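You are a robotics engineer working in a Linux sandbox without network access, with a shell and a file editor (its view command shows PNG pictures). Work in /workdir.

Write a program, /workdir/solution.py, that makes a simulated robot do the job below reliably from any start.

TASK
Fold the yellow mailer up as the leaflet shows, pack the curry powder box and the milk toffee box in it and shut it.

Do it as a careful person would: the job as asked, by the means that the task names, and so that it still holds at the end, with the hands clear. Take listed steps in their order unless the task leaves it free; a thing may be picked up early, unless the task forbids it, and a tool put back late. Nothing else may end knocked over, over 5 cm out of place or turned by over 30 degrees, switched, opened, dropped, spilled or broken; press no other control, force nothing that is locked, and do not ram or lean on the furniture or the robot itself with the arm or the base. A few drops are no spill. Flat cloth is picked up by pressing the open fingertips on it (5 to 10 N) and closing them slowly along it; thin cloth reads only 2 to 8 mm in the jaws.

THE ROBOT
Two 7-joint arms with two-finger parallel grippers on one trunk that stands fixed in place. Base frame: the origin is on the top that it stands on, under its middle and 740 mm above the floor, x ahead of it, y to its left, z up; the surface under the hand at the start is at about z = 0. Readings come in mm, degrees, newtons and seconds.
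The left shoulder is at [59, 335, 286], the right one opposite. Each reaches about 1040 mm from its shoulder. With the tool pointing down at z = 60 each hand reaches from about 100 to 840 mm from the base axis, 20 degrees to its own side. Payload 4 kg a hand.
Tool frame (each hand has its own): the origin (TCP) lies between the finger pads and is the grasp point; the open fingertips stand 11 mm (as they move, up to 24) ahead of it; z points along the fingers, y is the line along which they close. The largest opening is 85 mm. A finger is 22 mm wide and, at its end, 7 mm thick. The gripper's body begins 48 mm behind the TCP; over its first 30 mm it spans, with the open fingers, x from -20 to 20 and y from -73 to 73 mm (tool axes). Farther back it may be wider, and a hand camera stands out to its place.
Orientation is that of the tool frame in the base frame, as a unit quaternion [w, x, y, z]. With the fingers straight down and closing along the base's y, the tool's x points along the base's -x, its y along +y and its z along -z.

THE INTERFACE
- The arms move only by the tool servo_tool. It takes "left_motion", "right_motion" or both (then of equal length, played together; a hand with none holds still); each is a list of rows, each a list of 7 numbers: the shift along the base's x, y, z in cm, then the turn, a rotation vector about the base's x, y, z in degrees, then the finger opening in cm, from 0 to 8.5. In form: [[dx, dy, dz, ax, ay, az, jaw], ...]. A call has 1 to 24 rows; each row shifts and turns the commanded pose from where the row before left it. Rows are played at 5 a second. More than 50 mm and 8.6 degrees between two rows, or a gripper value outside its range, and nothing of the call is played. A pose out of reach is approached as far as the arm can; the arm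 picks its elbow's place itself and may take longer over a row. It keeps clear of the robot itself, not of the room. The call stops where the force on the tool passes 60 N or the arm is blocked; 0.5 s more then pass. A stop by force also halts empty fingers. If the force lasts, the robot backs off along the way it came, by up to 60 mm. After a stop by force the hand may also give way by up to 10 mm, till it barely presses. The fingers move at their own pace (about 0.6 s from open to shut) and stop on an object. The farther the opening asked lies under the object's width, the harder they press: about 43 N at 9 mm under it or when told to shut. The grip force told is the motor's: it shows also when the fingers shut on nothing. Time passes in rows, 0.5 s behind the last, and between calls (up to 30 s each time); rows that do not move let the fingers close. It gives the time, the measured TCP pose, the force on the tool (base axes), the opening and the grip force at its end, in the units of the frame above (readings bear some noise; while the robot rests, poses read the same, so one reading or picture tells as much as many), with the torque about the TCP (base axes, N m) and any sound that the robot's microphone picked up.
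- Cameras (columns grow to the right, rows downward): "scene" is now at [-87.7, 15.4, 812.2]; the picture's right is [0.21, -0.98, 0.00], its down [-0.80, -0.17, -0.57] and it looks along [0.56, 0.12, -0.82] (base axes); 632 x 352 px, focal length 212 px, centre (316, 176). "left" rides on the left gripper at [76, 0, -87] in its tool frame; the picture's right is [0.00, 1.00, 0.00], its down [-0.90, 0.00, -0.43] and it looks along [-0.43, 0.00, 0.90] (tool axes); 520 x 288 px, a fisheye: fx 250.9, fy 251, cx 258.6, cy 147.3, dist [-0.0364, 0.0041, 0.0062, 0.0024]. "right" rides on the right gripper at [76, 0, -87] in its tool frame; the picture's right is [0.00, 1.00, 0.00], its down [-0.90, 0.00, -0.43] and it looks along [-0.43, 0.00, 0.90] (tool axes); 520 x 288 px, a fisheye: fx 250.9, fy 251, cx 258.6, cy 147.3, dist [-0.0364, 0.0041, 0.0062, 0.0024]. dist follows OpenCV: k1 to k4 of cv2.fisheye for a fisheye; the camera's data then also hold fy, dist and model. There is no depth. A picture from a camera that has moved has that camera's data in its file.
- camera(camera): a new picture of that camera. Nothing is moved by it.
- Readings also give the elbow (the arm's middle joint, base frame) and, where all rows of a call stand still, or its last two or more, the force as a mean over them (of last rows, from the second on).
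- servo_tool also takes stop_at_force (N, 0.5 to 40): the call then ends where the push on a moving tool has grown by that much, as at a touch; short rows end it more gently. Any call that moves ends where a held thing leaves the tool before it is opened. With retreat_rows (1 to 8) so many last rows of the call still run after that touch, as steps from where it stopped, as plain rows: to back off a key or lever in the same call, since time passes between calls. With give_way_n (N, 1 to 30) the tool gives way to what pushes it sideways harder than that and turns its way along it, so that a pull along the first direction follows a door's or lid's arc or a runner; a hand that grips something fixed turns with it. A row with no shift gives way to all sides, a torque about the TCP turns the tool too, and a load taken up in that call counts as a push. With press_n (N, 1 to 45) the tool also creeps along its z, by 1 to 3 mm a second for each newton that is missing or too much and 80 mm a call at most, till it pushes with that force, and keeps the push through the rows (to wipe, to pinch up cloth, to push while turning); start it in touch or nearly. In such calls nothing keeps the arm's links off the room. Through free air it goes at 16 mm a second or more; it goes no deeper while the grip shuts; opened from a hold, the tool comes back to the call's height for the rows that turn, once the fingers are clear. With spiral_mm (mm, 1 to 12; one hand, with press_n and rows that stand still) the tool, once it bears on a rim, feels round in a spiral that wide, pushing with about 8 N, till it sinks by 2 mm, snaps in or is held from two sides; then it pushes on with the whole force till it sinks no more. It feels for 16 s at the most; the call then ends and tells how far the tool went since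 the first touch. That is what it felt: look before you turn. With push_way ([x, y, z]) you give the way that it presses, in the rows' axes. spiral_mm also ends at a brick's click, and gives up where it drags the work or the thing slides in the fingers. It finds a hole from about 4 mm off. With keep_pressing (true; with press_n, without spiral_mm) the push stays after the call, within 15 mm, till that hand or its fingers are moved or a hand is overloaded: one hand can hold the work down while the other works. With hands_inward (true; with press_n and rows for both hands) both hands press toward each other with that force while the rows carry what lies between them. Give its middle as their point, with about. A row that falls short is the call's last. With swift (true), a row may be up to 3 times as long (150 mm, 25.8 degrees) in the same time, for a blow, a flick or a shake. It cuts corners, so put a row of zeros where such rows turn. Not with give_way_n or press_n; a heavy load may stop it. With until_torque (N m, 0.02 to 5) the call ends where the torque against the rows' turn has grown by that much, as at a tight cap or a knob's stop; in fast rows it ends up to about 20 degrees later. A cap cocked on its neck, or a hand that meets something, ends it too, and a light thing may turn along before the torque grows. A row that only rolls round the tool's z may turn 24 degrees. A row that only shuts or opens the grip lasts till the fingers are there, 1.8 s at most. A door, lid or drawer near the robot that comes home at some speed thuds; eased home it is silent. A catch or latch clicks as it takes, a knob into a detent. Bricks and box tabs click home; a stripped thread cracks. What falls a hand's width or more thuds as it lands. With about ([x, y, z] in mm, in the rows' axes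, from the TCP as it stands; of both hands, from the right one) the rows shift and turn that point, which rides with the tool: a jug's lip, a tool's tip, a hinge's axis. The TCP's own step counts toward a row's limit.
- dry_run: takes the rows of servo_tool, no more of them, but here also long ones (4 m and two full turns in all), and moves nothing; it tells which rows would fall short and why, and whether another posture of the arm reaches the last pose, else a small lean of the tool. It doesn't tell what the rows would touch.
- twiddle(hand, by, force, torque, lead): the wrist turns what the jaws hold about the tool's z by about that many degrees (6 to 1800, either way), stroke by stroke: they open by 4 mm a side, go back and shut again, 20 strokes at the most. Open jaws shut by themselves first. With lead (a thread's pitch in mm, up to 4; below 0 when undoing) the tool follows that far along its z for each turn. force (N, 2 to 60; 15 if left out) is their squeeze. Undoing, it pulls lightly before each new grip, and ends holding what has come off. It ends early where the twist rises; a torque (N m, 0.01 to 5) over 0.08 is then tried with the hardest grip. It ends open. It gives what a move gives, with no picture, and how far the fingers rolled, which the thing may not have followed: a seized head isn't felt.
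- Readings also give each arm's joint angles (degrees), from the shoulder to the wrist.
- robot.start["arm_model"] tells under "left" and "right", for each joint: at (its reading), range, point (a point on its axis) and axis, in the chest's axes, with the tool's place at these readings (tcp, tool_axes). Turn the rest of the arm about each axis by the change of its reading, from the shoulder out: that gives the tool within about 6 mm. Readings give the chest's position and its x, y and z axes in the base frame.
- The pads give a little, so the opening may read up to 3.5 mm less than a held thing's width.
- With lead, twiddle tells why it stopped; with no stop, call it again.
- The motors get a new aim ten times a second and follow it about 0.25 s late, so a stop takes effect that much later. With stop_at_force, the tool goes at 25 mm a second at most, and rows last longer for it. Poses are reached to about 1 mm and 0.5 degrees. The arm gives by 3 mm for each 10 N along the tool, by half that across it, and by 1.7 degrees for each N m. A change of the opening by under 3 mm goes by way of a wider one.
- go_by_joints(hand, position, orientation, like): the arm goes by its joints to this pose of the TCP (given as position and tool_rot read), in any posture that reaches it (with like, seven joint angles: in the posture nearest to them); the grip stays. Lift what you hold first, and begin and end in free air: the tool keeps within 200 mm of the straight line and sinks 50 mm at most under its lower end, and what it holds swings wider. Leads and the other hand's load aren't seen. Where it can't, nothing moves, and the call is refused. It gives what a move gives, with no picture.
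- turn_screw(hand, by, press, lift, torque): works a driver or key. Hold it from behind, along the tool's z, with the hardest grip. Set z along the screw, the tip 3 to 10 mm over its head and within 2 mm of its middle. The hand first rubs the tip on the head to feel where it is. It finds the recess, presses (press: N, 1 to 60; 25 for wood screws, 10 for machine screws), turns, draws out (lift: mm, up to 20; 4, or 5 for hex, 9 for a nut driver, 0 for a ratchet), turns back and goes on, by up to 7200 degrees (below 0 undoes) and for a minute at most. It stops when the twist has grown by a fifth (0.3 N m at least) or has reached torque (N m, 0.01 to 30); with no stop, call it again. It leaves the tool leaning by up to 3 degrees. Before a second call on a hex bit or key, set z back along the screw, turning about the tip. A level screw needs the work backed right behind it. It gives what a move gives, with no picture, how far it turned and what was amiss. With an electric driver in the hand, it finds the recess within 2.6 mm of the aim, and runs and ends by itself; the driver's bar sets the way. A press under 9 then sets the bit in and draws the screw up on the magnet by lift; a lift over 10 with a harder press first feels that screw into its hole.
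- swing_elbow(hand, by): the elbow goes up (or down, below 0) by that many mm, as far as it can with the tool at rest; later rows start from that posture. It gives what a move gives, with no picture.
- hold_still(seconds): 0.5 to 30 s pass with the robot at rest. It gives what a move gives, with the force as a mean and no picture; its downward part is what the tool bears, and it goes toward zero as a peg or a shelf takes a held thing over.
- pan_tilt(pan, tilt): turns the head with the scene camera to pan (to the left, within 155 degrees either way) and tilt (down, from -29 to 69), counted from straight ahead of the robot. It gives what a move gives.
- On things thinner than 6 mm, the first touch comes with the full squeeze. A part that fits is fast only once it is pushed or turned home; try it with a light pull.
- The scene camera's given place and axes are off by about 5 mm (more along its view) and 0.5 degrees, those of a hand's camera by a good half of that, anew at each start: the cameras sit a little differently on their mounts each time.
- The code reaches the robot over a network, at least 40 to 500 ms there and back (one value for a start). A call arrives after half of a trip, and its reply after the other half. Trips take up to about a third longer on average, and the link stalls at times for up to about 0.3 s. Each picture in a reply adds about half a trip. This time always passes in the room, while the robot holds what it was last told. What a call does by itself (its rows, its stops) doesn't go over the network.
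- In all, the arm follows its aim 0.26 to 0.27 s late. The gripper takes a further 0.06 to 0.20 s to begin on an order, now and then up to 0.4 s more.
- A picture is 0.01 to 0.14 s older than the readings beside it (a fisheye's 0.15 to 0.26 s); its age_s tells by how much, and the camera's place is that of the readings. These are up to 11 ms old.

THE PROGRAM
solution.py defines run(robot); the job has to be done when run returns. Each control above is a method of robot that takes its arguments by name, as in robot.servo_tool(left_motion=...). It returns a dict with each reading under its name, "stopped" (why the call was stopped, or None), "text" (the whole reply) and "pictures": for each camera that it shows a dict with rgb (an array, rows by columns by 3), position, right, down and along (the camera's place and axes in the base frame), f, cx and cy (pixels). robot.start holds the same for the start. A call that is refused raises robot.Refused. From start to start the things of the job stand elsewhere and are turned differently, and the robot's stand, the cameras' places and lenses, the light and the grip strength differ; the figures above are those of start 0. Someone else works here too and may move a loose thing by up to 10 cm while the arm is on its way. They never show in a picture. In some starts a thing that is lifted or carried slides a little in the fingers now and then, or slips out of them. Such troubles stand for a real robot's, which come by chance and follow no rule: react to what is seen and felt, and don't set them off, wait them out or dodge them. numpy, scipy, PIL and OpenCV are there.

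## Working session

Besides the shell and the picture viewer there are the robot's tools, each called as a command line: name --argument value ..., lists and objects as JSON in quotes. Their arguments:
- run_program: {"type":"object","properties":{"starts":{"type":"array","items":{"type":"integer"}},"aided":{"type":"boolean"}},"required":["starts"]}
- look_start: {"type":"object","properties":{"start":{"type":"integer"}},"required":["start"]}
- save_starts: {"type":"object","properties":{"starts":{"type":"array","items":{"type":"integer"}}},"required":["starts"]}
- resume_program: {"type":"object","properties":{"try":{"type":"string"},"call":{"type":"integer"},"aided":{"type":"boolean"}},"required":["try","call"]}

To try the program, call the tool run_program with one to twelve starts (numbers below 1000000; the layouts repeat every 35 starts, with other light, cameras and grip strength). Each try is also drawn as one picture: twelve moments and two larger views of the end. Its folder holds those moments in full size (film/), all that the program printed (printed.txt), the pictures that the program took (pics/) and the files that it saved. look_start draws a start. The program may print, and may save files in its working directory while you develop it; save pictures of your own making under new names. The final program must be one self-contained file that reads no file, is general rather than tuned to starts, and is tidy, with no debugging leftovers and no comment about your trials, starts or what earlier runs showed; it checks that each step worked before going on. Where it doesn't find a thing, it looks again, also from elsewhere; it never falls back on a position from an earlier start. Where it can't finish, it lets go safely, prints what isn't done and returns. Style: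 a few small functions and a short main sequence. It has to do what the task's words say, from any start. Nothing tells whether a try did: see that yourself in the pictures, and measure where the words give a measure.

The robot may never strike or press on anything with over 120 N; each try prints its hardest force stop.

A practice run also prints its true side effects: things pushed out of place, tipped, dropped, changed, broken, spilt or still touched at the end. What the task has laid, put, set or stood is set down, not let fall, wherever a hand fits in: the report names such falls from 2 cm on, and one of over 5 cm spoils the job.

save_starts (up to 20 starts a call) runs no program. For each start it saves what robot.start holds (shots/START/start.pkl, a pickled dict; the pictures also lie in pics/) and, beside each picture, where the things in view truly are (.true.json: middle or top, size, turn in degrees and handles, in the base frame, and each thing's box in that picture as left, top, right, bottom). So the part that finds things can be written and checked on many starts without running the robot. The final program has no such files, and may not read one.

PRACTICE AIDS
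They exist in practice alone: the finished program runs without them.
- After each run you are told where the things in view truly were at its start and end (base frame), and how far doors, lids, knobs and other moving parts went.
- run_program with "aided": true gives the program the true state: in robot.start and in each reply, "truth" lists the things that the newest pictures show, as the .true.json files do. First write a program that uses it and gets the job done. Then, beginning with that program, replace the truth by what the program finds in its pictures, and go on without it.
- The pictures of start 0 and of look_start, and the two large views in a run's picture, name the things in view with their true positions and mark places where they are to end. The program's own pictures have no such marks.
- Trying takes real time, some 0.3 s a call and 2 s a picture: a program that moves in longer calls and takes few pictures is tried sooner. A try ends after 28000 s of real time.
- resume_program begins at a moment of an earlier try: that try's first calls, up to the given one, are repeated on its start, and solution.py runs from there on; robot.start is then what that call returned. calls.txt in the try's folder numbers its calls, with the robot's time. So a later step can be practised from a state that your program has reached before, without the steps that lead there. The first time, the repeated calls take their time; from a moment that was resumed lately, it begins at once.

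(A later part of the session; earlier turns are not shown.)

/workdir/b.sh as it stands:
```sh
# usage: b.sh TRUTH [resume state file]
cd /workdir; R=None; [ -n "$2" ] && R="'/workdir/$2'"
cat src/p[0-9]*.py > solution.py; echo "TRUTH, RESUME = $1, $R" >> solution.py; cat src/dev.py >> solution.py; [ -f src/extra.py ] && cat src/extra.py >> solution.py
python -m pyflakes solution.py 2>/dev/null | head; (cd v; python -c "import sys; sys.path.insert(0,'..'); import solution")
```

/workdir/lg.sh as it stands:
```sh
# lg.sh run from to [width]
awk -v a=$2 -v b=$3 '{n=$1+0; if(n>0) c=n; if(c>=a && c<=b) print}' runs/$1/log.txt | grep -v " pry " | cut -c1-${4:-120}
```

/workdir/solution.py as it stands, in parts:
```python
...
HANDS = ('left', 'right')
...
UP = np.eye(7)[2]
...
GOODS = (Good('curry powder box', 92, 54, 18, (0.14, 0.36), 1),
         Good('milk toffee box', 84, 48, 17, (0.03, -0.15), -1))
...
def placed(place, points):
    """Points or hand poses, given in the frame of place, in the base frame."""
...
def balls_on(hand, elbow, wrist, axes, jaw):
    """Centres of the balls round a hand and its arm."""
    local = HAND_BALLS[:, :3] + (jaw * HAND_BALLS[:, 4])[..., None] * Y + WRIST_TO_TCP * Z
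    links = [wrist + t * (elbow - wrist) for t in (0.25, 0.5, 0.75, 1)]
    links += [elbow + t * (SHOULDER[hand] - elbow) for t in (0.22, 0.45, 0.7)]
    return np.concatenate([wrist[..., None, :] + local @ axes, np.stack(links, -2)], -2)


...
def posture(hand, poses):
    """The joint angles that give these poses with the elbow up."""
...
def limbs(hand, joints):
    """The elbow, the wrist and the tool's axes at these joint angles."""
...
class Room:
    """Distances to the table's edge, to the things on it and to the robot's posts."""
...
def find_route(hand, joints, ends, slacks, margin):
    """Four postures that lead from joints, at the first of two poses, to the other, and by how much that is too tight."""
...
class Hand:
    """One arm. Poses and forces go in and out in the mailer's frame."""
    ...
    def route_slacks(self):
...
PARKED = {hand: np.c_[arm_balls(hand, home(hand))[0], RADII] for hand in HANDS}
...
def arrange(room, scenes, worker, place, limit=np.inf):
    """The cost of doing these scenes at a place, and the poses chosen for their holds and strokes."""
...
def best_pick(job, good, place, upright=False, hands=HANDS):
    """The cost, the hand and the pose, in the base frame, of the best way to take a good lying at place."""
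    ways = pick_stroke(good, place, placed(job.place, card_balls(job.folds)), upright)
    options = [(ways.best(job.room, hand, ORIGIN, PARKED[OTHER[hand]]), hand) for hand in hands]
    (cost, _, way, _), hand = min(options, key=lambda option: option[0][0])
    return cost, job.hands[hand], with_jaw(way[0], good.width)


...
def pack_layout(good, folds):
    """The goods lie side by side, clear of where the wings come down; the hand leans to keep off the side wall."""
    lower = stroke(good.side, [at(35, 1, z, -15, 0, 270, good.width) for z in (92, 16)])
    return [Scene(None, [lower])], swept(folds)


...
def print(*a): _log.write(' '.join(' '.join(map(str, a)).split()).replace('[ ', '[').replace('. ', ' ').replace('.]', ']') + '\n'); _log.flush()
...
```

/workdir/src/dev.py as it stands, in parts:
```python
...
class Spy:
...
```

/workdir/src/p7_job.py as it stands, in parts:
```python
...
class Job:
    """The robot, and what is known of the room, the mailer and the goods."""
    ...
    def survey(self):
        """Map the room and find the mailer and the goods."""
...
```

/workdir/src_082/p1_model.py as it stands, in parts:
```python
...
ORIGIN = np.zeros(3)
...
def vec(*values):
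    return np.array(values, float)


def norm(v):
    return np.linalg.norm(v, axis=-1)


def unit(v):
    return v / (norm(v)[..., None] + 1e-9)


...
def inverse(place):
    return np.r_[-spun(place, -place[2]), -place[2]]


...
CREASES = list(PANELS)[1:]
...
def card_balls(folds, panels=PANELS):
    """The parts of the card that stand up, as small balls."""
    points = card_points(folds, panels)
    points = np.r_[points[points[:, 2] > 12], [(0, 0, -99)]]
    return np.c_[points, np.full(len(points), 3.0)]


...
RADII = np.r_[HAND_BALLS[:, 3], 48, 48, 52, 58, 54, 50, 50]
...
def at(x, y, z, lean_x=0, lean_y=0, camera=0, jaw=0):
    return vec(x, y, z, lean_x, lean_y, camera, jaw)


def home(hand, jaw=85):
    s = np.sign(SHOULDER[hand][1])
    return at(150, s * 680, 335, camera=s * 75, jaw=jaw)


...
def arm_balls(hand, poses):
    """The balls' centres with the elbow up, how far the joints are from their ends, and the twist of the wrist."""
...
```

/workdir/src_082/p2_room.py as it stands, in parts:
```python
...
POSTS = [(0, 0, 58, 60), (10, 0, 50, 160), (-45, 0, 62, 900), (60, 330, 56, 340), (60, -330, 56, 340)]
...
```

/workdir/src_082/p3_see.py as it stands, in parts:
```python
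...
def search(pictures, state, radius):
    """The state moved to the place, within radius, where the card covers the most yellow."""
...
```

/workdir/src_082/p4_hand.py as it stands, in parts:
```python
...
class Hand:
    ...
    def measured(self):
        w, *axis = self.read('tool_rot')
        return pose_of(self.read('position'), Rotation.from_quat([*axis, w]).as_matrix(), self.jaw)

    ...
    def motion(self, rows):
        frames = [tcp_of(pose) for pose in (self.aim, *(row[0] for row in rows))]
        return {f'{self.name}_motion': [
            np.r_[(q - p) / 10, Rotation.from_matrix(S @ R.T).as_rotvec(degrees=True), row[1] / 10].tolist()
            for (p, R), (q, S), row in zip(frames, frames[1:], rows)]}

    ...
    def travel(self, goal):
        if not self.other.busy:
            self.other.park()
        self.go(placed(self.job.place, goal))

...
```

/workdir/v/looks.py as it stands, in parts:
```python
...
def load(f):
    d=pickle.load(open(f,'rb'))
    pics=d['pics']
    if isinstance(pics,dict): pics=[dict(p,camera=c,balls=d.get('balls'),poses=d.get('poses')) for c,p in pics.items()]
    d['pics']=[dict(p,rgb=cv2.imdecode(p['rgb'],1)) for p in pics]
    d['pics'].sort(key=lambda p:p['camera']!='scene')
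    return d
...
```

```bash
cd /workdir/v; cat > rt.py <<'E'
import sys; sys.path.insert(0,'..')
import pickle,glob,time,numpy as np, builtins as b
import solution as so
from solution import *
class J: pass
def mk(run,n):
    S=pickle.load(open(f'../runs/{run}/state{n:03d}.pkl','rb')); j=J(); j.room=Room(*S['room']); j.place=S['place']; j.folds=S['folds']; j.goods={g:S['goods'][g.name] for g in GOODS if g.name in S['goods']}
    j.hands={}
    for h in HANDS:
        H=Hand.__new__(Hand); H.job=j; H.name=h; H.loaded=False; H.busy=False; H.balls=lambda h=h: PARKED[h]; j.hands[h]=H
    return j
if __name__=='__main__':
    j=mk(sys.argv[1],int(sys.argv[2])); good=list(j.goods)[0]
    cost,hand,pose=best_pick(j,good,j.goods[good],True); hand.loaded=True
    c,ways=arrange(j.room,pack_layout(good,j.folds)[0],hand.name,j.place)
    start=pose+12*UP; start[6]=good.width-12; goal=placed(j.place,ways[0][0]); goal[6]=start[6]
    joints=posture(hand.name,start[None])[0]; b.print(start,goal,c,joints,posture(hand.name,goal[None]))
    sl=hand.route_slacks()
    for m in (20,35,50):
        knots,short=find_route(hand.name,joints,np.array([start,goal]),sl,m); b.print(short); b.print(knots)
        way=np.concatenate([np.linspace(a,c,6) for a,c in zip(knots,knots[1:])])[None]
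        ce=balls_on(hand.name,*limbs(hand.name,way),np.full((18,1),start[6])); b.print(ce[0,:,0].T); b.print(sl(ce)[:,0])
E
python rt.py 082_start12 793 | head -32
```

```text
[170.  60.  19.   0.   0. 266.  36.] [ 357.  327.   92.   -7.   13. -333.   36.] 0.0 [ 68.  29.   0. 135.   0.  16.  27.] [[-16.  16.  -0. 135. -31.  29.  17.]]
37.908644699630315
[[ 68.  29.   0. 135.   0.  16.  27.]
 [ 53.   5.   0. 142.  -3.  35.  61.]
 [-39.   9.   0. 141. -44.  14. -12.]
 [-16.  16.  -0. 135. -31.  29.  17.]]
[[149. 155. 159. 160. 158. 154. 154. 206. 275. 341. 379. 368. 368. 379. 383. 382. 375. 364.]
 [ 62.  83. 105. 128. 152. 175. 175. 172. 198. 264. 368. 493. 493. 455. 417. 379. 345. 313.]
 [ 34.  56.  76.  94. 111. 125. 125. 125. 127. 131. 136. 141. 141. 134. 128. 122. 116. 112.]]
[[ 16.  43.  32.  33.  37.  55.  55.  17.  40.  99. 109. 115. 115. 122. 127. 131. 127. 123.]
 [ -1.  20.  40.  59.  75.  90.  90.  88.  89.  92.  95.  98.  98.  92.  86.  81.  76.  71.]
 [ 99.  99.  99.  99.  99.  99.  99.  56. -10. -30.  21.  26.  26.  11.   7.   6.   9.  10.]
 [299. 315. 328. 344. 358. 373. 373. 416. 505. 562. 573. 584. 584. 585. 585. 584. 583. 580.]
 [ 54.  73.  75.  56.  40.  25.  25.  27.  26.  23.  20.  17.  17.  23.  29.  34.  39.  44.]]
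34.8246030214134
[[ 68.  29.   0. 135.   0.  16.  27.]
 [ 59.  13.   0. 141. -18.  41.  34.]
 [-21.  15.   0. 132. -21.  32.  18.]
 [-16.  16.  -0. 135. -31.  29.  17.]]
[[149. 141. 128. 112.  94.  73.  73. 140. 212. 279. 331. 362. 362. 363. 363. 364. 364. 364.]
 [ 62.  84. 104. 122. 138. 150. 150. 142. 159. 202. 270. 356. 356. 347. 338. 329. 321. 313.]
 [ 34.  50.  66.  83. 100. 118. 118. 116. 116. 117. 118. 121. 121. 119. 117. 115. 113. 112.]]
[[ 16.  31.  41.  39.  48.  42.  42.  23. -16.  44. 103. 135. 135. 132. 130. 127. 125. 123.]
 [ -1.  14.  29.  45.  61.  77.  77.  76.  76.  77.  79.  81.  81.  79.  77.  75.  73.  71.]
 [ 99.  99.  99.  99.  99.  99.  99.  99.  51. -12. -38.  12.  12.  12.  13.  14.  14.  10.]
 [299. 310. 322. 331. 339. 347. 347. 384. 453. 525. 567. 583. 583. 583. 582. 581. 581. 580.]
 [ 54.  57.  73.  70.  54.  38.  38.  39.  39.  38.  36.  34.  34.  36.  38.  40.  42.  44.]]
38.88353978457633
[[ 68.  29.   0. 135.   0.  16.  27.]
 [ 64.   9.   0. 142.  21.  35.  65.]
 [-22.  13.   0. 140. -35.  22.  -3.]
 [-16.  16.  -0. 135. -31.  29.  17.]]
```

```bash
cd /workdir; grep -l "slipped out\|left the tool" runs/0[78]*/log.txt; cat runs/082_start15/log.txt | cut -c1-130 | grep -v " pry " | head -70
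```

```text
runs/070_start24/log.txt
runs/081_start4/log.txt
2 park L[506 260 384] f[-1 -0 -1] | m[92 -134 -90 0]
8 look_round |
10 look_round |
12 look_round |
16 travel R[431 201 343][8 -13 35] | m[6 -5 0 0]
31 LOOK [92 -132 -90] | v3 s0.90 7s e(1.7,-0.3,0.2)
SURVEY [92 -132 -90] [228 151 66] [199 -299 55] [230 150 -115] [201 -301 -126]
36 GOOD curry [230 151 66] M [-284 136] moved 1 e(-0.7,-0.9)
40 pick_up R[-284 136 12] f[-0 0 -1] |
42 pick_up R[-283 137 14] f[0 1 -0] j52.8 |
43 put_aside R[-405 136 17] f[-0 -1 -1] j52.8 |
44 touch R[-404 136 3] f[-1 -1 0] j52.8 |
46 release R[-402 136 50] f[-0 -1 -0] j61.4 |
57 GOOD milk [200 -303 54] M [170 109] moved 4 e(1.9,0.8)
60 pick_up L[168 109 14] f[0 0 0] |
62 pick_up L[170 108 16] f[-0 -1 -1] j48.0 |
63 put_aside L[-312 196 18] f[-0 0 -2] j48.0 |
64 touch L[-312 197 4] f[-1 -1 0] j48.0 |
66 release L[-314 197 51] f[-0 -1 -1] j55.1 |
refused go_by_joints it found no way there; nothing moved
refused go_by_joints it found no way there; nothing moved
refused go_by_joints it found no way there; nothing moved
refused go_by_joints it found no way there; nothing moved
refused go_by_joints it found no way there; nothing moved
folding the front wall: the left hand fell short: there is no free way
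72 let_go L[-182 -1 38] f[1 -0 1] j61.9 |
73 let_go L[-182 -1 85] f[1 0 -0] j61.9 |
83 LOOK [92 -132 -90] | v1 s0.83 4s e(1.6,-0.4,0.2)
refused go_by_joints it found no way there; nothing moved
refused go_by_joints it found no way there; nothing moved
refused go_by_joints it found no way there; nothing moved
refused go_by_joints it found no way there; nothing moved
refused go_by_joints it found no way there; nothing moved
folding the front wall: the left hand fell short: there is no free way
93 let_go L[-202 13 53] f[1 -0 1] j62.0 |
94 let_go L[-202 13 86] f[0 0 0] j62.0 |
104 LOOK [92 -132 -90] | v1 s0.84 3s e(1.7,-0.3,0.2)
109 GOOD curry [228 270 66] M [-403 135] moved 2 e(-0.2,-0.7)
113 pick_up R[-403 136 12] f[-0 -0 -1] |
115 pick_up R[-401 135 16] f[1 -0 0] j53.3 |
116 put_aside R[-377 407 15] f[1 0 -1] j53.3 |
117 touch R[-376 407 3] f[-0 0 1] j53.3 |
119 release R[-375 407 48] f[-0 -0 -0] j61.3 |
128 GOOD milk [334 166 33] M [-299 240] moved 46 e(-2.7,-4.8)
137 GOOD milk [334 161 34] M [-294 240] moved 4 e(-0.1,-1.1)
141 pick_up R[-292 236 17] f[-1 -1 -0] |
143 pick_up R[-294 240 20] f[-0 -0 -1] j51.5 |
144 put_aside R[256 228 21] f[-4 -0 4] j50.8 | m[7 -48 -12 0]
145 touch R[256 227 21] f[-1 -1 0] j50.8 |
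147 release R[255 228 69] f[-1 0 0] j55.8 |
refused go_by_joints it found no way there; nothing moved
refused go_by_joints it found no way there; nothing moved
refused go_by_joints it found no way there; nothing moved
refused go_by_joints it found no way there; nothing moved
refused go_by_joints it found no way there; nothing moved
folding the front wall: the left hand fell short: there is no free way
166 LOOK [44 -138 -102] | v1 s0.88 26s e(1.0,0.0,-0.0)
END cpu 138
```

View /workdir/runs/082_start15/film.png

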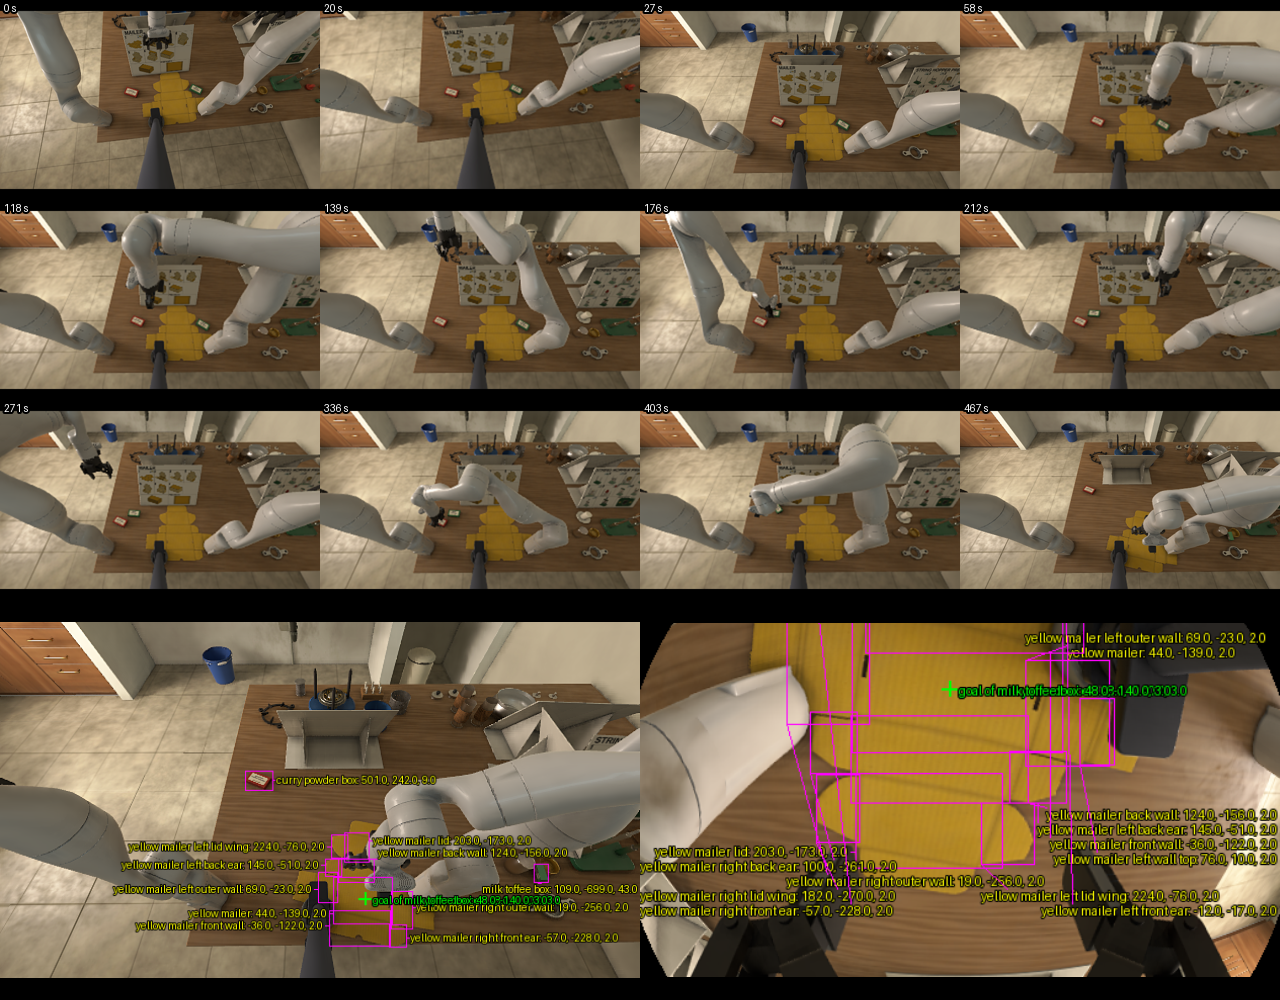

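```bash
cd /workdir; for s in 4 7 13; do echo "=== $s"; grep -E "^[a-zA-Z]|>>" runs/082_start$s/log.txt | grep -v "click" | cut -c1-140; grep " AT " runs/082_start$s/log.txt | awk '{printf "%s:%s ", $1, substr($3,1,4)}'; echo; grep -E "m\[.* (1[0-9]|[2-9][0-9])\]" runs/082_start$s/log.txt | head -3 | cut -c1-150; done
```

```text
=== 4
SURVEY [538 467 -149] [904 431 113] [227 344 129] [910 434 114] [228 349 129]
locking a side: the fingers missed the ear
Not finished: the mailer was not recognised
END cpu 275
71:fold 173:lift 248:fold 291:fold 349:fold 405:fold 458:fold 500:rais 564:lock 
572 travel R[91 16 86][0 -3 -90] j36.3 | L=17 B=70 m[92 -150 40 71]
=== 7
SURVEY [469 424 -180] [830 396 96] [272 317 174] [834 400 -84] [274 319 -6]
raising a side: the mailer was not recognised
Not finished: the mailer was not recognised
END cpu 264
45:fold 121:lift 196:fold 239:fold 298:fold 392:fold 450:fold 508:fold 550:rais 
558 travel R[36 -8 17][10 10 -90] | B=69 m[29 -97 8 69]
559 touch R[35 -8 5] f[0 1 2] | m[29 -93 8 73]
577 travel L[-79 -40 196][-23 -15 180] | m[28 -95 8 73]
=== 13
SURVEY [207 60 88] [190 -252 26] [4 233 4] [192 -253 26] [4 233 -176]
>> stopped in row 24 (left hand): the force on the tool passed its limit at 70 N (the readings are from after the stop); the commanded pose 
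folding the front wall: the left arm was stopped in row 24 (left hand): the force on the tool passed its limit at 70 N (the readings are fro
folding an ear: the fingers missed the front wall
Not finished: the mailer was not recognised
END cpu 267
47:fold 143:lift 258:fold 354:fold 410:fold 460:fold 
```

```bash
cd /workdir; ./lg.sh 082_start4 555 580 160; echo; ./lg.sh 082_start7 540 562 160; grep -E "^(55[0-9]|56[0-9]|57[0-3]) " runs/082_start4/calls.txt | tr '\n' ';'; echo; grep -E "^(55[0-9]) " runs/082_start7/calls.txt | tr '\n' ';'; echo; ./lg.sh 082_start13 47 140 130 | head -40
```

```text
564 LOOK [347 323 -141] F=87 B=65 L=11 fe+=91 be+=88 fe-=85 be-=93 o-=39 i-=21 | v2 s0.79 10s e(0.2,-1.9,-0.6)
564 AT lock side [347 323 -141] -1 left [0 -3 -90] [-25 -6 -90] [0 -20 -90] [0 -3 -90] t=1325 cpu=0
572 travel R[91 16 86][0 -3 -90] j36.3 | L=17 B=70 m[92 -150 40 71]
573 stand_wall R[85 17 21] f[-0 -0 0] |
locking a side: the fingers missed the ear
574 let_go R[85 16 27] f[-0 -0 -1] |
575 let_go R[85 17 84] f[-1 0 -1] |
Not finished: the mailer was not recognised
END cpu 275

550 LOOK [390 305 -150] F=88 B=64 fe+=83 be+=86 fe-=72 be-=94 | v2 s0.82 5s e(0.1,-1.8,0.3)
550 AT rais side [390 305 -150] -1 left [10 10 -90] [0 0 180] [-25 0 -90] t=1239 cpu=0
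558 travel R[36 -8 17][10 10 -90] | B=69 m[29 -97 8 69]
559 touch R[35 -8 5] f[0 1 2] | m[29 -93 8 73]
550 1294.3 s go_by_joints;551 1296.2 s servo_tool;552 1299.6 s go_by_joints;553 1303.1 s go_by_joints;554 1305.5 s go_by_joints;555 1307.1 s go_by_joints;556 1308.6 s servo_tool;557 1310.1 s go_by_joints;558 1311.6 s go_by_joints;559 1311.9 s camera;560 1312.4 s camera;561 1316.8 s go_by_joints;562 1320.9 s go_by_joints;563 1324.9 s go_by_joints;564 1325.3 s camera;565 1337.6 s go_by_joints;566 1340.1 s go_by_joints;567 1342.5 s go_by_joints;568 1345.2 s go_by_joints;569 1346.9 s servo_tool;570 1350.1 s go_by_joints;571 1354.2 s go_by_joints;572 1357.4 s go_by_joints;573 1360.2 s servo_tool;
550 1239.6 s camera;551 1248.1 s go_by_joints;552 1250.6 s go_by_joints;553 1253.1 s go_by_joints;554 1255.2 s go_by_joints;555 1256.7 s servo_tool;556 1259.7 s go_by_joints;557 1262.8 s go_by_joints;558 1265.9 s go_by_joints;559 1267.6 s servo_tool;
47 release L[376 414 60] f[0 -0 -0] j55.0 |
47 AT fold wall [207 60 88] 1 left [-20 -10 135] [0 0 270] [20 -25 0] t=131 cpu=36
61 touch R[-10 22 5] f[1 -0 2] |
69 LOOK [207 60 88] | v1 s0.94 0s e(0.1,-0.9,0.0)
74 touch L[25 -131 -0] f[-0 -0 1] |
92 fold_front L[26 -16 34] f[1 -1 3] | F=132 m[1 9 9 0]
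>> stopped in row 24 (left hand): the force on the tool passed its limit at 70 N (the readings are from after the stop); the comma
folding the front wall: the left arm was stopped in row 24 (left hand): the force on the tool passed its limit at 70 N (the readin
93 let_go L[26 -17 39] f[1 -2 1] | F=126
94 let_go L[26 -16 85] f[-0 0 0] | F=70 m[1 12 10 0]
95 let_go R[-8 34 9] f[-1 1 0] |
96 let_go R[-8 33 87] f[-1 -1 -1] |
110 LOOK [196 62 98] F=69 | v2 s0.92 4s e(-1.2,0.8,-0.5)
114 GOOD curry [191 -253 26] M [-311 51] moved 1 e(-0.9,0.4)
118 pick_up L[-310 49 12] f[-0 -0 -0] |
120 pick_up L[-311 51 15] f[0 1 0] j52.7 |
121 put_aside L[-392 23 17] f[-0 0 -0] j52.7 |
122 touch L[-393 23 4] f[-0 -0 0] j52.7 |
124 release L[-394 23 52] f[1 -0 0] j60.7 |
130 pinch_front L[0 -51 30] f[0 -0 3] j2.7 | F=90
131 slide L[47 -7 31] f[-1 -1 3] j2.9 | m[-3 -21 105 0]
132 grip L[47 -7 34] f[-0 1 -0] j49.7 | F=69
133 slide L[-0 -52 83] f[-1 -1 0] j49.7 | m[-1 2 -0 0]
```

```bash
cd /workdir/v; cat > rt2.py <<'E'
from rt import *
run,n,hn=sys.argv[1],int(sys.argv[2]),sys.argv[3]
j=mk(run,n); hand=j.hands[hn]; goal=placed(j.place,vec(*eval(sys.argv[4]))); start=home(hn) if len(sys.argv)<6 else placed(j.place,vec(*eval(sys.argv[5])))
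joints=posture(hn,start[None])[0]; sl=hand.route_slacks()
for m in (20,):
    knots,short=find_route(hn,joints,np.array([start,goal]),sl,m); b.print(short); b.print(knots)
    way=np.concatenate([np.linspace(a,c,9) for a,c in zip(knots,knots[1:])])[None]
    ce=balls_on(hn,*limbs(hn,way),np.full((27,1),goal[6])); b.print(placed(inverse(j.place),ce[0,:,0]).T); b.print(sl(ce)[:4,0])
    card=cKDTree(placed(j.place,card_balls(j.folds)[:,:3])); d=card.query(ce[0])[0]-RADII; b.print(d.min(1)); b.print(d.argmin(1))
E
python rt2.py 082_start7 550 right "35,-8,17,10,10,-90,0"; python rt2.py 082_start4 564 right "91,16,86,0,-3,-90,36"; ls ../runs/082_start7/film ../runs/082_start4/film | tr '\n' ' '
```

```text
0.0
[[-76.   7.  -0.  92.  -0.  81.   1.]
 [-55.  13.   0.  83.  -0.  82.   9.]
 [ 43.  40.   0.  43.  -2.  85.  48.]
 [ 63.  57.   0.  68.  -4.  42.  59.]]
[[700. 685. 670. 653. 636. 619. 600. 581. 562. 562. 464. 360. 257. 160.  77.  15. -22. -29. -29. -36. -38. -36. -29. -19.  -4.  14.  35.]
 [736. 747. 758. 768. 777. 785. 792. 799. 804. 804. 816. 804. 766. 701. 611. 500. 372. 234. 234. 200. 167. 134. 102.  72.  44.  18.  -5.]
 [338. 339. 340. 341. 342. 343. 344. 345. 346. 346. 349. 351. 351. 351. 349. 346. 342. 337. 337. 299. 261. 222. 183. 145. 107.  69.  33.]]
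[[195. 190. 185. 182. 182. 182. 182. 183. 186. 186. 180. 116.  68.  88.  90.  28.  18.  51.  51.  49.  52.  52.  65.  73.  75.  78.  54.]
 [303. 304. 305. 306. 307. 308. 309. 310. 311. 311. 314. 316. 316. 316. 314. 311. 307. 302. 302. 264. 225. 186. 148. 109.  71.  34.  -3.]
 [ 99.  99.  99.  99.  99.  99.  99.  99.  99.  99.  99.  99.  99.  99.  99.  99.  99.  99.  99.  99.  55.  11.  15.  29.  37.  46.  16.]
 [588. 590. 592. 595. 596. 598. 600. 601. 602. 602. 604. 601. 591. 576. 554. 527. 471. 368. 368. 344. 317. 289. 263. 240. 223. 205. 184.]]
[578. 578. 579. 579. 579. 579. 579. 578. 578. 578. 574. 567. 557. 544. 461. 368. 259. 154. 154. 104.  55.  11.  15.  29.  37.  46.  16.]
[23 23 23 23 23 23 23 23 23 23 23 23 23 23  8  8  1  1  1  1  1  1  0  0 11 11  7]
-13.238015258076384
[[-76.   7.  -0.  92.  -0.  81.   1.]
 [-54.  13.   0.  73.   0.  94.   9.]
 [ 48.  46.   0.  20.   3. 113.  51.]
 [ 70.  54.   0.  57.   3.  70.  57.]]
[[799. 786. 773. 758. 743. 726. 709. 691. 672. 672. 575. 469. 359. 254. 161.  88.  40.  24.  24.  13.   8.   7.  10.  19.  32.  49.  70.]
 [652. 666. 680. 693. 705. 716. 725. 734. 742. 742. 771. 775. 751. 698. 617. 513. 389. 254. 254. 222. 189. 157. 125.  95.  66.  39.  15.]
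 [338. 346. 353. 361. 369. 377. 384. 392. 399. 399. 406. 410. 413. 413. 412. 409. 404. 397. 397. 361. 325. 288. 250. 212. 175. 137. 101.]]
[[214. 227. 221. 229. 239. 250. 249. 249. 249. 249. 183. 122.  99. 117. 121.  88.  78.  72.  72.  58.  52.  60.  72.  83.  84.  88.  64.]
 [303. 311. 318. 326. 334. 341. 349. 356. 364. 364. 370. 375. 377. 378. 376. 373. 368. 361. 361. 325. 289. 252. 215. 177. 139. 102.  66.]
 [ 99.  99.  99.  99.  99.  99.  99.  99.  99.  99.  99.  99.  99.  99.  99.  99.  99.  99.  99.  99.  99.  73.  31.   8.  27.  44.  31.]
 [588. 590. 593. 595. 597. 599. 601. 602. 603. 603. 606. 602. 590. 571. 545. 507. 438. 310. 310. 284. 256. 230. 197. 167. 141. 122. 101.]]
[582. 582. 583. 583. 584. 584. 584. 583. 583. 583. 579. 571. 560. 545. 505. 403. 301. 210. 210. 165. 119.  73.  31.   8.  27.  44.  31.]
[23 23 23 23 23 23 23 23 23 23 23 23 23 23  1  1  1  1  1  1  1  1  1  0  0  0  0]
../runs/082_start4/film: 00_0s.png 01_60s.png 02_167s.png 03_238s.png 04_447s.png 05_627s.png 06_804s.png 07_969s.png 08_1179s.png 09_1312s.png 10_1435s.png 11_1522s.png  ../runs/082_start7/film: 00_0s.png 01_94s.png 02_149s.png 03_306s.png 04_501s.png 05_642s.png 06_822s.png 07_936s.png 08_1176s.png 09_1331s.png 10_1416s.png 11_1492s.png 
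```

```bash
cd /workdir; ./lg.sh 082_start13 440 600 150; echo; ./lg.sh 082_start18 639 684 150 | grep -v let_go;  ./lg.sh 082_start18 770 800 150 | grep -v "let_go\|refused"; echo; ./lg.sh 082_start24 905 1110 150 | grep -v "let_go\|refused"
```

```text
446 LOOK [222 -137 124] F=59 B=71 be+=-13 fe-=80 be-=88 | v2 s0.77 6s e(-0.1,0.1,0.3)
450 GOOD curry [228 -360 26] M [-190 119] moved 2 e(-0.7,-0.2)
454 pick_up R[-191 114 15] f[-0 0 0] |
456 pick_up R[-190 119 19] f[-1 0 -1] j54.4 |
457 put_aside R[-190 116 20] f[0 -1 -0] j54.4 |
458 touch R[-191 117 8] f[0 -1 2] j53.7 |
460 release R[-190 116 55] f[0 -0 0] j61.6 |
460 AT fold ear [222 -137 124] ('front ear', 1) left [-20 0 180] [0 -25 270] t=1052 cpu=1
465 touch R[-34 -8 7] f[0 -0 1] |
472 LOOK [222 -137 124] F=59 B=71 be+=-12 fe-=80 be-=88 | v1 s0.83 0s e(-0.0,0.3,0.4)
477 fold_ear L[61 -36 28] f[1 0 1] | fe+=152
478 fold_ear L[60 -16 29] f[0 0 0] | fe+=132
479 fold_ear L[71 -17 83] f[0 -0 -0] | fe+=77
480 let_go R[-35 -8 6] f[-1 0 10] |
481 let_go R[-35 -8 82] f[0 0 -0] |
495 LOOK [222 -136 124] F=60 B=71 fe+=78 be+=-12 fe-=79 be-=89 | v2 s0.81 8s e(-0.4,0.6,0.4)
503 GOOD curry [232 -360 21] M [-191 116] moved 2 e(-0.5,0.2)
507 pick_up R[-192 113 14] f[-0 -1 -1] |
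509 pick_up R[-191 115 18] f[1 -0 0] j54.4 |
510 put_aside R[301 -173 19] f[-0 1 -1] j54.4 | t-=0 w-=-1 B=72 fe+=148 m[439 -163 31 0]
511 touch R[302 -173 9] f[-1 1 0] j54.4 |
513 release R[301 -172 56] f[-1 -0 -0] j60.8 |
522 pinch_front L[1 -52 29] f[1 1 0] |
folding an ear: the fingers missed the front wall
523 let_go L[1 -52 36] f[-0 -0 -0] |
524 let_go L[1 -51 85] f[0 0 0] |
527 park L[447 -529 291] f[-0 -1 -0] | fe+=145
528 park L[720 -391 335] f[-0 1 -0] | m[439 -165 31 0]
545 travel R[0 -45 227][0 -15 -45] | fe+=143
548 travel R[-27 -46 226][-6 -17 -104] | F=57
Not finished: the mailer was not recognised
END cpu 267

639 LOOK [233 -26 65] F=90 B=87 fe+=84 be+=88 fe-=90 be-=90 o-=90 t-=82 i-=97 | v2 s0.80 2s e(1.9,-0.5,0.2)
639 AT rais side [233 -26 65] 1 left [-10 -10 225] [0 0 0] [25 0 270] t=1460 cpu=8
648 touch R[-35 -8 13] f[-0 0 0] | m[1 -2 0 0]
649 grip R[-36 -8 6] f[-0 -0 1] | F=87 t-=93 m[-4 -3 0 0]
650 grip R[-37 -7 5] f[0 1 1] | m[-6 -3 0 0]
>> stopped in row 3 (right hand): the force on the tool passed its limit at 64 N (the readings are from after the stop); the commanded pose is now the
raising a side: the right arm was stopped in row 3 (right hand): the force on the tool passed its limit at 64 N (the readings are from after the stop)
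666 LOOK [231 -33 65] F=87 B=88 fe+=84 be+=88 fe-=90 be-=90 o-=90 t-=82 i-=97 | v2 s0.85 1s e(2.6,-0.7,-0.3)
671 pinch_front L[-1 -51 30] f[0 1 0] j2.8 | F=90
672 slide L[33 -6 31] f[-1 0 0] j2.8 | m[48 43 -15 0]
674 slide L[-0 -52 83] f[1 0 -0] j50.3 | m[2 1 -0 0]
684 LOOK [211 28 50] F=90 B=87 fe+=85 be+=89 fe-=90 be-=90 o-=90 t-=82 i-=97 | v2 s0.79 5s e(1.9,-0.1,-0.2)
684 AT rais side [211 28 50] 1 left [-10 0 180] [0 0 0] [25 0 270] t=1562 cpu=10
770 grip L[87 23 28] f[2 -3 -0] j10.6 | i+=125 t+=52
771 grip L[86 25 27] f[0 0 0] j12.6 | i+=123
772 touch L[86 25 21] f[-0 -2 -1] j13.3 |
773 grip L[86 24 13] f[-1 2 22] j13.5 | i+=106 t+=70
774 grip L[88 23 13] f[3 3 26] j10.2 | i+=111
775 grip L[87 23 11] f[2 2 26] j11.8 | i+=88 t+=93
>> heard: click
776 roll_side L[87 24 11] f[2 1 16] j11.2 |
778 roll_side L[85 -16 76] f[-0 0 -0] j23.8 |
795 LOOK [212 32 50] F=89 B=87 fe+=90 be+=90 o+=90 t+=82 i+=97 fe-=90 be-=90 o-=89 t-=82 i-=97 | v2 s0.74 4s e(1.3,-0.3,-0.3)
packing: the left hand fell short: there is no free way

917 LOOK [238 -133 -234] F=87 B=89 fe+=90 be+=90 o+=90 t+=82 i+=97 fe-=90 be-=90 o-=90 t-=82 i-=97 | v2 s0.74 4s e(0.7,-0.3,0.0)
925 GOOD curry [176 -358 54] M [-146 183] moved 6 e(-0.2,1.1)
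929 pick_up L[-145 180 13] f[-0 -0 -0] |
931 pick_up L[-145 182 17] f[0 -0 -1] j56.5 |
932 put_aside L[-162 164 19] f[0 0 0] j56.5 |
933 touch L[-163 164 6] f[0 -0 0] j56.0 |
935 release L[-162 163 52] f[1 1 0] j60.8 |
935 AT pack packing [238 -133 -234] left [-15 0 270] t=2267 cpu=2
940 GOOD curry [201 -362 52] M [-164 165] moved 3 e(0.6,1.7)
944 pick_up L[-163 166 17] f[-0 -0 0] |
946 pick_up L[-163 166 16] f[0 0 -0] j53.1 |
packing: the left hand fell short: there is no free way
947 put_back L[-164 165 93] f[0 -0 -2] j53.1 |
948 put_back L[-165 166 112] f[-0 -1 -1] j53.1 |
949 put_back L[-166 166 111] f[-1 -1 0] j53.1 |
950 put_back L[-164 165 36] f[0 -0 -1] j53.1 |
951 touch L[-165 165 16] f[-0 1 1] j53.1 |
953 release L[-164 164 64] f[1 1 -0] j61.3 |
965 LOOK [238 -134 -234] F=87 B=89 fe+=90 be+=90 o+=90 t+=82 i+=97 fe-=90 be-=90 o-=90 t-=82 i-=97 | v2 s0.76 5s e(1.7,-0.8,0.4)
969 GOOD curry [202 -364 52] M [-166 163] moved 1 e(-0.2,1.1)
972 pick_up L[-165 161 12] f[0 -0 1] |
974 pick_up L[-165 163 15] f[0 -0 -1] j53.2 |
975 put_aside L[-136 145 15] f[-0 1 -1] j53.2 |
976 touch L[-138 145 4] f[0 -0 1] j53.2 |
978 release L[-136 145 51] f[-0 -0 -0] j61.4 |
982 GOOD curry [202 -332 52] M [-139 145] moved 2 e(0.9,1.3)
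985 pick_up L[-140 143 13] f[-1 -0 0] |
987 pick_up L[-140 144 14] f[-0 0 -1] j53.2 |
988 put_aside L[-145 188 20] f[-1 0 -0] j53.2 |
989 touch L[-143 187 12] f[-0 -0 -1] j53.2 |
>> left hand out of reach, approached as far as the arm can: row 3 (row 3: the arm would meet the robot's body; short by 5.0 mm and 0.0 degrees)
990 touch L[-145 188 4] f[-0 0 1] j53.2 |
992 release L[-147 187 50] f[-0 0 0] j61.4 |
997 pinch_front L[0 -51 29] f[0 1 1] j2.5 | t-=90
998 slide L[-10 4 30] f[0 -1 2] j2.5 | F=90 m[-8 55 -1 0]
1000 slide L[1 -52 83] f[-0 -1 -0] j49.4 | m[2 0 -1 0]
1010 LOOK [197 -175 -235] F=88 B=89 fe+=90 be+=90 o+=89 t+=82 i+=97 fe-=90 be-=90 o-=90 t-=82 i-=97 | v2 s0.75 4s e(2.2,-1.4,-0.1)
1015 GOOD curry [170 -362 51] M [-138 130] moved 3 e(0.1,0.7)
1018 pick_up L[-139 128 15] f[0 -0 -2] | L=-1
1020 pick_up L[-138 130 18] f[-0 0 -0] j57.5 |
1021 put_aside L[-137 129 22] f[-1 -0 -0] j57.5 |
1022 touch L[-137 128 7] f[1 0 3] j57.5 | m[2 -4 1 0]
1024 release L[-136 128 49] f[1 -1 -0] j60.7 |
1024 AT pack packing [197 -175 -235] left [-15 0 270] t=2451 cpu=11
packing: the curry powder box is out of reach
1036 LOOK [199 -173 -234] F=89 B=89 fe+=90 be+=90 o+=89 t+=82 i+=97 fe-=90 be-=90 o-=89 t-=82 i-=97 | v2 s0.75 5s e(1.6,-1.8,-0.2)
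1040 GOOD curry [171 -363 50] M [-137 134] moved 3 e(1.5,1.3)
1044 pick_up L[-138 133 17] f[-0 -0 0] |
1046 pick_up L[-137 135 20] f[-0 -0 1] j57.3 |
1047 put_aside L[-134 133 22] f[0 0 -1] j57.3 |
1048 touch L[-133 132 9] f[1 0 -0] j57.3 |
1050 release L[-135 131 55] f[-0 -1 0] j61.4 |
1055 GOOD curry [172 -360 50] M [-135 132] moved 2 e(1.9,1.6)
1059 pick_up L[-136 129 16] f[0 -0 -1] |
1061 pick_up L[-134 131 20] f[-0 0 -0] j57.1 |
1062 put_aside L[199 -224 21] f[-0 1 -1] j57.1 | L=4 m[265 -315 45 0]
1063 touch L[200 -223 9] f[0 0 1] j57.1 | m[267 -316 45 0]
1065 release L[201 -224 55] f[-1 0 0] j61.0 |
1070 pinch_front L[0 -50 31] f[-0 -1 0] |
packing: the fingers missed the front wall
Not finished: the mailer was not recognised
END cpu 342
```

```bash
cd /workdir; ./lg.sh 082_start24 28 92 130 | grep -v "let_go" | head -30; cp src/extra.py extra_keep.py; cat > src/extra.py <<'E'
def run(robot):
    robot = Spy(robot); job = Job(robot); job.survey(); job.place = ORIGIN; job.folds = dict.fromkeys(CREASES, 0.0); rng = np.random.default_rng(0); out = []
    H = job.hands['left']
    for start, targets in (((240, 60), [(0, 0), (0, 60), (0, -50)]), ((220, -130), [(0, 0), (60, -330), (-20, -170), (-30, -110)]), ((240, -250), [(60, -330), (60, -290), (0, -220)]), ((250, 120), [(60, 330), (-30, 140)])):
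        for camera in (0, 90, 180, 270):
            try: H.travel(at(*start, 60, camera=camera, jaw=60))
            except Trouble as e: print('no', start, camera, e); continue
            for target in targets:
                for k in range(4):
                    lean = rng.uniform(-25, 25, 2) * (k > 0); H.aim = H.measured(); p0 = H.aim.copy(); p0[3:5] = lean; p0[5] += rng.uniform(-40, 40) * (k > 0); p0[2] = rng.choice([8, 8, 40, 120])
                    way = np.r_[unit(vec(*target) - p0[:2]), 0, 0, 0, 0, 0]; poses = [p0 + way * 12 * i for i in range(24)]
                    r = robot.r.dry_run(**H.motion([(p, 60, 0) for p in poses])); out.append((poses, r['text']))
    pickle.dump(out, open('probe.pkl', 'wb')); print(out[0][1][:600])
E
./b.sh False
```

```text
28 LOOK [184 19 95] | v3 s0.91 6s e(1.9,0.4,-0.0)
SURVEY [184 19 95] [-2 -166 172] [160 278 2] [-1 -167 172] [161 282 -178]
32 GOOD curry [-1 -169 172] M [-171 200] moved 3 e(-0.3,2.0)
35 pick_up L[-173 196 16] f[0 -1 -1] |
37 pick_up L[-171 201 20] f[0 1 -0] j53.2 |
38 put_aside L[-379 14 23] f[0 0 -1] j53.2 |
39 touch L[-378 16 9] f[-0 -0 0] j53.2 |
41 release L[-378 15 57] f[-0 0 -0] j60.8 |
49 GOOD milk [162 278 2] M [259 -1] moved 2 e(-0.8,4.5)
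52 pick_up R[259 -4 13] f[-0 0 0] |
54 pick_up R[258 -2 14] f[-1 0 -2] j48.5 |
55 put_aside R[306 -73 17] f[1 -0 -2] j48.5 |
56 touch R[307 -74 4] f[0 -0 0] j48.5 |
58 release R[307 -74 51] f[-0 0 -0] j55.1 |
68 touch L[-180 -9 3] f[-1 -1 1] j62.3 |
70 drag L[-206 35 3] f[2 -3 9] j63.5 | m[-30 -22 -17 0]
71 slide L[-193 4 13] f[-1 -0 1] j62.4 | m[-7 -6 -2 0]
77 LOOK [208 -11 77] | v1 s0.85 3s e(1.9,0.4,0.8)
82 touch L[11 30 3] f[-1 0 2] j70.4 |
84 drag L[-1 12 3] f[-1 1 2] j70.0 | m[-6 -12 -0 0]
85 drag L[-48 -73 3] f[-0 3 11] j72.0 | m[-27 -61 -0 0]
86 slide L[-13 -10 17] f[-1 -1 2] j70.1 | m[9 4 -3 0]
92 LOOK [261 -53 77] | v1 s0.87 2s e(1.5,0.7,0.4)
92 AT fold wall [261 -53 77] -1 right [10 10 45] [0 0 -90] [-20 -25 180] t=241 cpu=47
```

run_program --starts '[13]' --aided true

```text
start 13: the program ran to its end; ended at 260 s after 269 calls; force stops 0; side effects: none; picture: runs/083_start13/film.png
truly, at the start (base frame, mm): yellow mailer middle [208.0, 60.0, 2.0], turned 88.0 degrees; curry powder box middle [192.0, -253.0, 9.0], turned 26.0 degrees; yellow mailer inside top [204.0, 60.0, 3.0], turned 88.0 degrees; milk toffee box middle [4.0, 233.0, 9.0], turned -176.0 degrees; yellow mailer left front ear middle [284.0, -51.0, 2.0], turned to -0.0 degrees (shut 90.0, open 0.0); yellow mailer front wall middle [289.0, 57.0, 2.0], turned to 0.0 degrees (shut 90.0, open 0.0); yellow mailer left outer wall middle [203.0, -59.0, 2.0], turned to -0.0 degrees (shut 90.0, open 0.0); yellow mailer left wall top middle [202.0, -93.0, 2.0], turned to -0.0 degrees (shut 90.0, open 0.0); yellow mailer left inner wall middle [201.0, -126.0, 2.0], turned to -0.0 degrees (shut 90.0, open 0.0); yellow mailer right front ear middle [292.0, 164.0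, 2.0], turned to -0.0 degrees (shut 90.0, open 0.0); yellow mailer left back ear middle [123.0, -45.0, 2.0], turned to 0.0 degrees (shut 90.0, open 0.0); yellow mailer right inner wall middle [214.0, 245.0, 2.0], turned to -0.0 degrees (shut 90.0, open 0.0); yellow mailer right outer wall middle [212.0, 179.0, 2.0], turned to -0.0 degrees (shut 90.0, open 0.0); yellow mailer right wall top middle [213.0, 212.0, 2.0], turned to -0.0 degrees (shut 90.0, open 0.0); yellow mailer back wall middle [126.0, 63.0, 2.0], turned to -0.0 degrees (shut 90.0, open 0.0)
truly, at the end (base frame, mm): yellow mailer middle [208.0, 60.0, 2.0], turned 88.0 degrees; curry powder box middle [192.0, -253.0, 9.0], turned 26.0 degrees; yellow mailer inside top [204.0, 60.0, 3.0], turned 88.0 degrees; milk toffee box middle [4.0, 233.0, 9.0], turned -176.0 degrees; yellow mailer right front ear middle [292.0, 164.0, 2.0], turned to -0.0 degrees (shut 90.0, open 0.0); yellow mailer right outer wall middle [212.0, 179.0, 2.0], turned to -0.0 degrees (shut 90.0, open 0.0); yellow mailer front wall middle [289.0, 57.0, 2.0], turned to 0.0 degrees (shut 90.0, open 0.0); yellow mailer right wall top middle [213.0, 212.0, 2.0], turned to -0.0 degrees (shut 90.0, open 0.0); yellow mailer right back ear middle [131.0, 170.0, 2.0], turned to 0.0 degrees (shut 90.0, open 0.0); yellow mailer right inner wall middle [214.0, 245.0, 2.0], turned to -0.0 degrees (shut 90.0, open 0.0); yellow mailer back wall middle [126.0, 63.0, 2.0], turned to -0.0 degrees (shut 90.0, open 0.0); yellow mailer left front ear middle [284.0, -51.0, 2.0], turned to -0.0 degrees (shut 90.0, open 0.0); yellow mailer left outer wall middle [203.0, -59.0, 2.0], turned to -0.0 degrees (shut 90.0, open 0.0); yellow mailer right lid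 wing middle [49.0, 165.0, 2.0], turned to 0.0 degrees (shut 90.0, open 0.0); yellow mailer left back ear middle [123.0, -45.0, 2.0], turned to 0.0 degrees (shut 90.0, open 0.0); yellow mailer lid middle [45.0, 65.0, 2.0], turned to -0.0 degrees (shut 90.0, open 0.0)
truly, parts that move: yellow mailer left front ear turns from 90 (shut) to 0 (open) degrees: -0 at the start, -0 to -0 on the way, -0 at the end; yellow mailer front wall turns from 90 (shut) to 0 (open) degrees: 0 at the start, 0 to 0 on the way, 0 at the end; yellow mailer left outer wall turns from 90 (shut) to 0 (open) degrees: -0 at the start, -0 to -0 on the way, -0 at the end; yellow mailer left wall top turns from 90 (shut) to 0 (open) degrees: -0 at the start, -0 to -0 on the way, -0 at the end; yellow mailer left inner wall turns from 90 (shut) to 0 (open) degrees: -0 at the start, -0 to -0 on the way, -0 at the end; yellow mailer right front ear turns from 90 (shut) to 0 (open) degrees: -0 at the start, -0 to -0 on the way, -0 at the end; yellow mailer left back ear turns from 90 (shut) to 0 (open) degrees: 0 at the start, 0 to 0 on the way, 0 at the end; yellow mailer right inner wall turns from 90 (shut) to 0 (open) degrees: -0 at the start, -0 to -0 on the way, -0 at the end
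```

```bash
cd /workdir; cp extra_keep.py src/extra.py; ./b.sh False; tail -4 runs/083_start13/log.txt | cut -c1-700; cd v; cat > pr.py <<'E'
from rt import *
import re, collections
out=pickle.load(open('../runs/083_start13/probe.pkl','rb'))
def post_slacks(c):
    return np.array([np.hypot(np.maximum(norm(c[:,:2]-(x,y))-r,0)+0,np.maximum(0,c[:,2]-top))+np.minimum(norm(c[:,:2]-(x,y))-r,0)*(c[:,2]<top)-RADII for x,y,r,top in POSTS])
why=collections.Counter(); res=collections.defaultdict(list); free=collections.defaultdict(list)
for poses,text in out:
    m=re.search(r'row (\d+): ([^;]*); short by ([\d.]+)',text)
    n=int(m[1])-1 if m else 24; why[m[2] if m else None]+=1
    c=arm_balls('left',np.array(poses))[0]
    for i in range(n):
        s=post_slacks(c[i])[:,:-1]; k=np.unravel_index(s.argmin(),s.shape); free[k[0]].append((round(s.min()),int(k[1])))
    if m and n>0 and 'body' in m[2]:
        p=poses[n]-(poses[1]-poses[0])*min(1,float(m[3])/12); s=post_slacks(arm_balls('left',p)[0])[:,:-1]; k=np.unravel_index(s.argmin(),s.shape); res[k[0]].append((round(s.min()),int(k[1])))
b.print(why)
for k in sorted(res): b.print(POSTS[k],'stopped at',sorted(res[k]))
for k in sorted(free): b.print(POSTS[k],'free at',sorted(free[k])[:6])
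E
python pr.py
```

```text
29 LOOK [207 60 88] | v3 s0.93 6s e(-0.1,-1.0,0.0)
SURVEY [207 60 88] [190 -252 26] [4 233 4] [192 -253 26] [4 233 -176]
30 travel L[247 56 165][9 -2 60] | m[208 60 88 0]
left hand would fall short: row 16, 17, 18, 19, 20, 21, 22, 23, 24 (row 16: the arm would meet the robot's body; short by 5.0 mm and 0.0 degrees; no clear posture reaches the last pose from here)
Counter({"the arm would meet the robot's body": 114, 'joint 4 at its end (1 is at the shoulder)': 31, None: 25, 'the arm would meet the other arm': 21, 'joint 4, 7 at its end (1 is at the shoulder)': 1})
(10, 0, 50, 160) stopped at [(-60, 12), (-57, 12), (-57, 12), (-54, 12), (-48, 12), (-38, 0), (-38, 1), (-37, 12), (-37, 12), (-37, 12), (-36, 0), (-36, 0), (-36, 1), (-33, 0), (-33, 1), (-33, 12), (-31, 4), (-31, 11), (-30, 0), (-28, 11), (-27, 13), (-26, 0), (-26, 4), (-26, 8), (-25, 4), (-23, 4), (-23, 5), (-23, 11), (-22, 8), (-22, 11), (-22, 11), (-22, 12), (-21, 11), (-18, 4), (-16, 4), (-16, 4), (-15, 8), (-11, 8), (-11, 11), (-7, 0), (-7, 6), (-6, 12)]
(-45, 0, 62, 900) stopped at [(-82, 19), (-77, 18), (-76, 16), (-64, 16), (-62, 16), (-61, 16), (-56, 18), (-56, 18), (-55, 16), (-54, 19), (-53, 16), (-52, 19), (-51, 16), (-50, 18), (-49, 9), (-48, 5), (-46, 9), (-45, 12), (-45, 19), (-41, 19), (-39, 9), (-38, 12), (-37, 16), (-34, 20), (-32, 16), (-31, 9), (-27, 8), (-27, 9), (2, 20)]
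(60, 330, 56, 340) stopped at [(0, 0), (8, 12)]
(60, -330, 56, 340) stopped at [(-16, 16), (-14, 5), (-12, 12), (-10, 9), (-10, 12), (-8, 5), (-8, 5), (-8, 9), (-7, 12), (-6, 9), (-6, 9), (-6, 12), (-4, 9), (-4, 12), (-3, 5), (-3, 12), (-3, 12), (-2, 5), (-2, 5), (-1, 0), (0, 1), (0, 4), (0, 16), (1, 0), (1, 4), (1, 8), (2, 1), (2, 8), (2, 8), (3, 4), (3, 8), (3, 8), (3, 8), (4, 0), (4, 0), (4, 4), (5, 8), (6, 4), (6, 8), (15, 11), (16, 11)]
(0, 0, 58, 60) free at [(13, 6), (21, 6), (28, 1), (36, 1), (45, 1), (54, 1)]
(10, 0, 50, 160) free at [(-57, 12), (-57, 12), (-57, 12), (-53, 12), (-48, 12), (-47, 12)]
(-45, 0, 62, 900) free at [(-111, 19), (-109, 19), (-108, 20), (-106, 20), (-106, 20), (-106, 20)]
(60, 330, 56, 340) free at [(0, 0), (11, 12), (12, 0), (23, 12), (24, 0), (35, 12)]
(60, -330, 56, 340) free at [(-15, 16), (-12, 12), (-10, 9), (-10, 12), (-10, 12), (-9, 5)]
```

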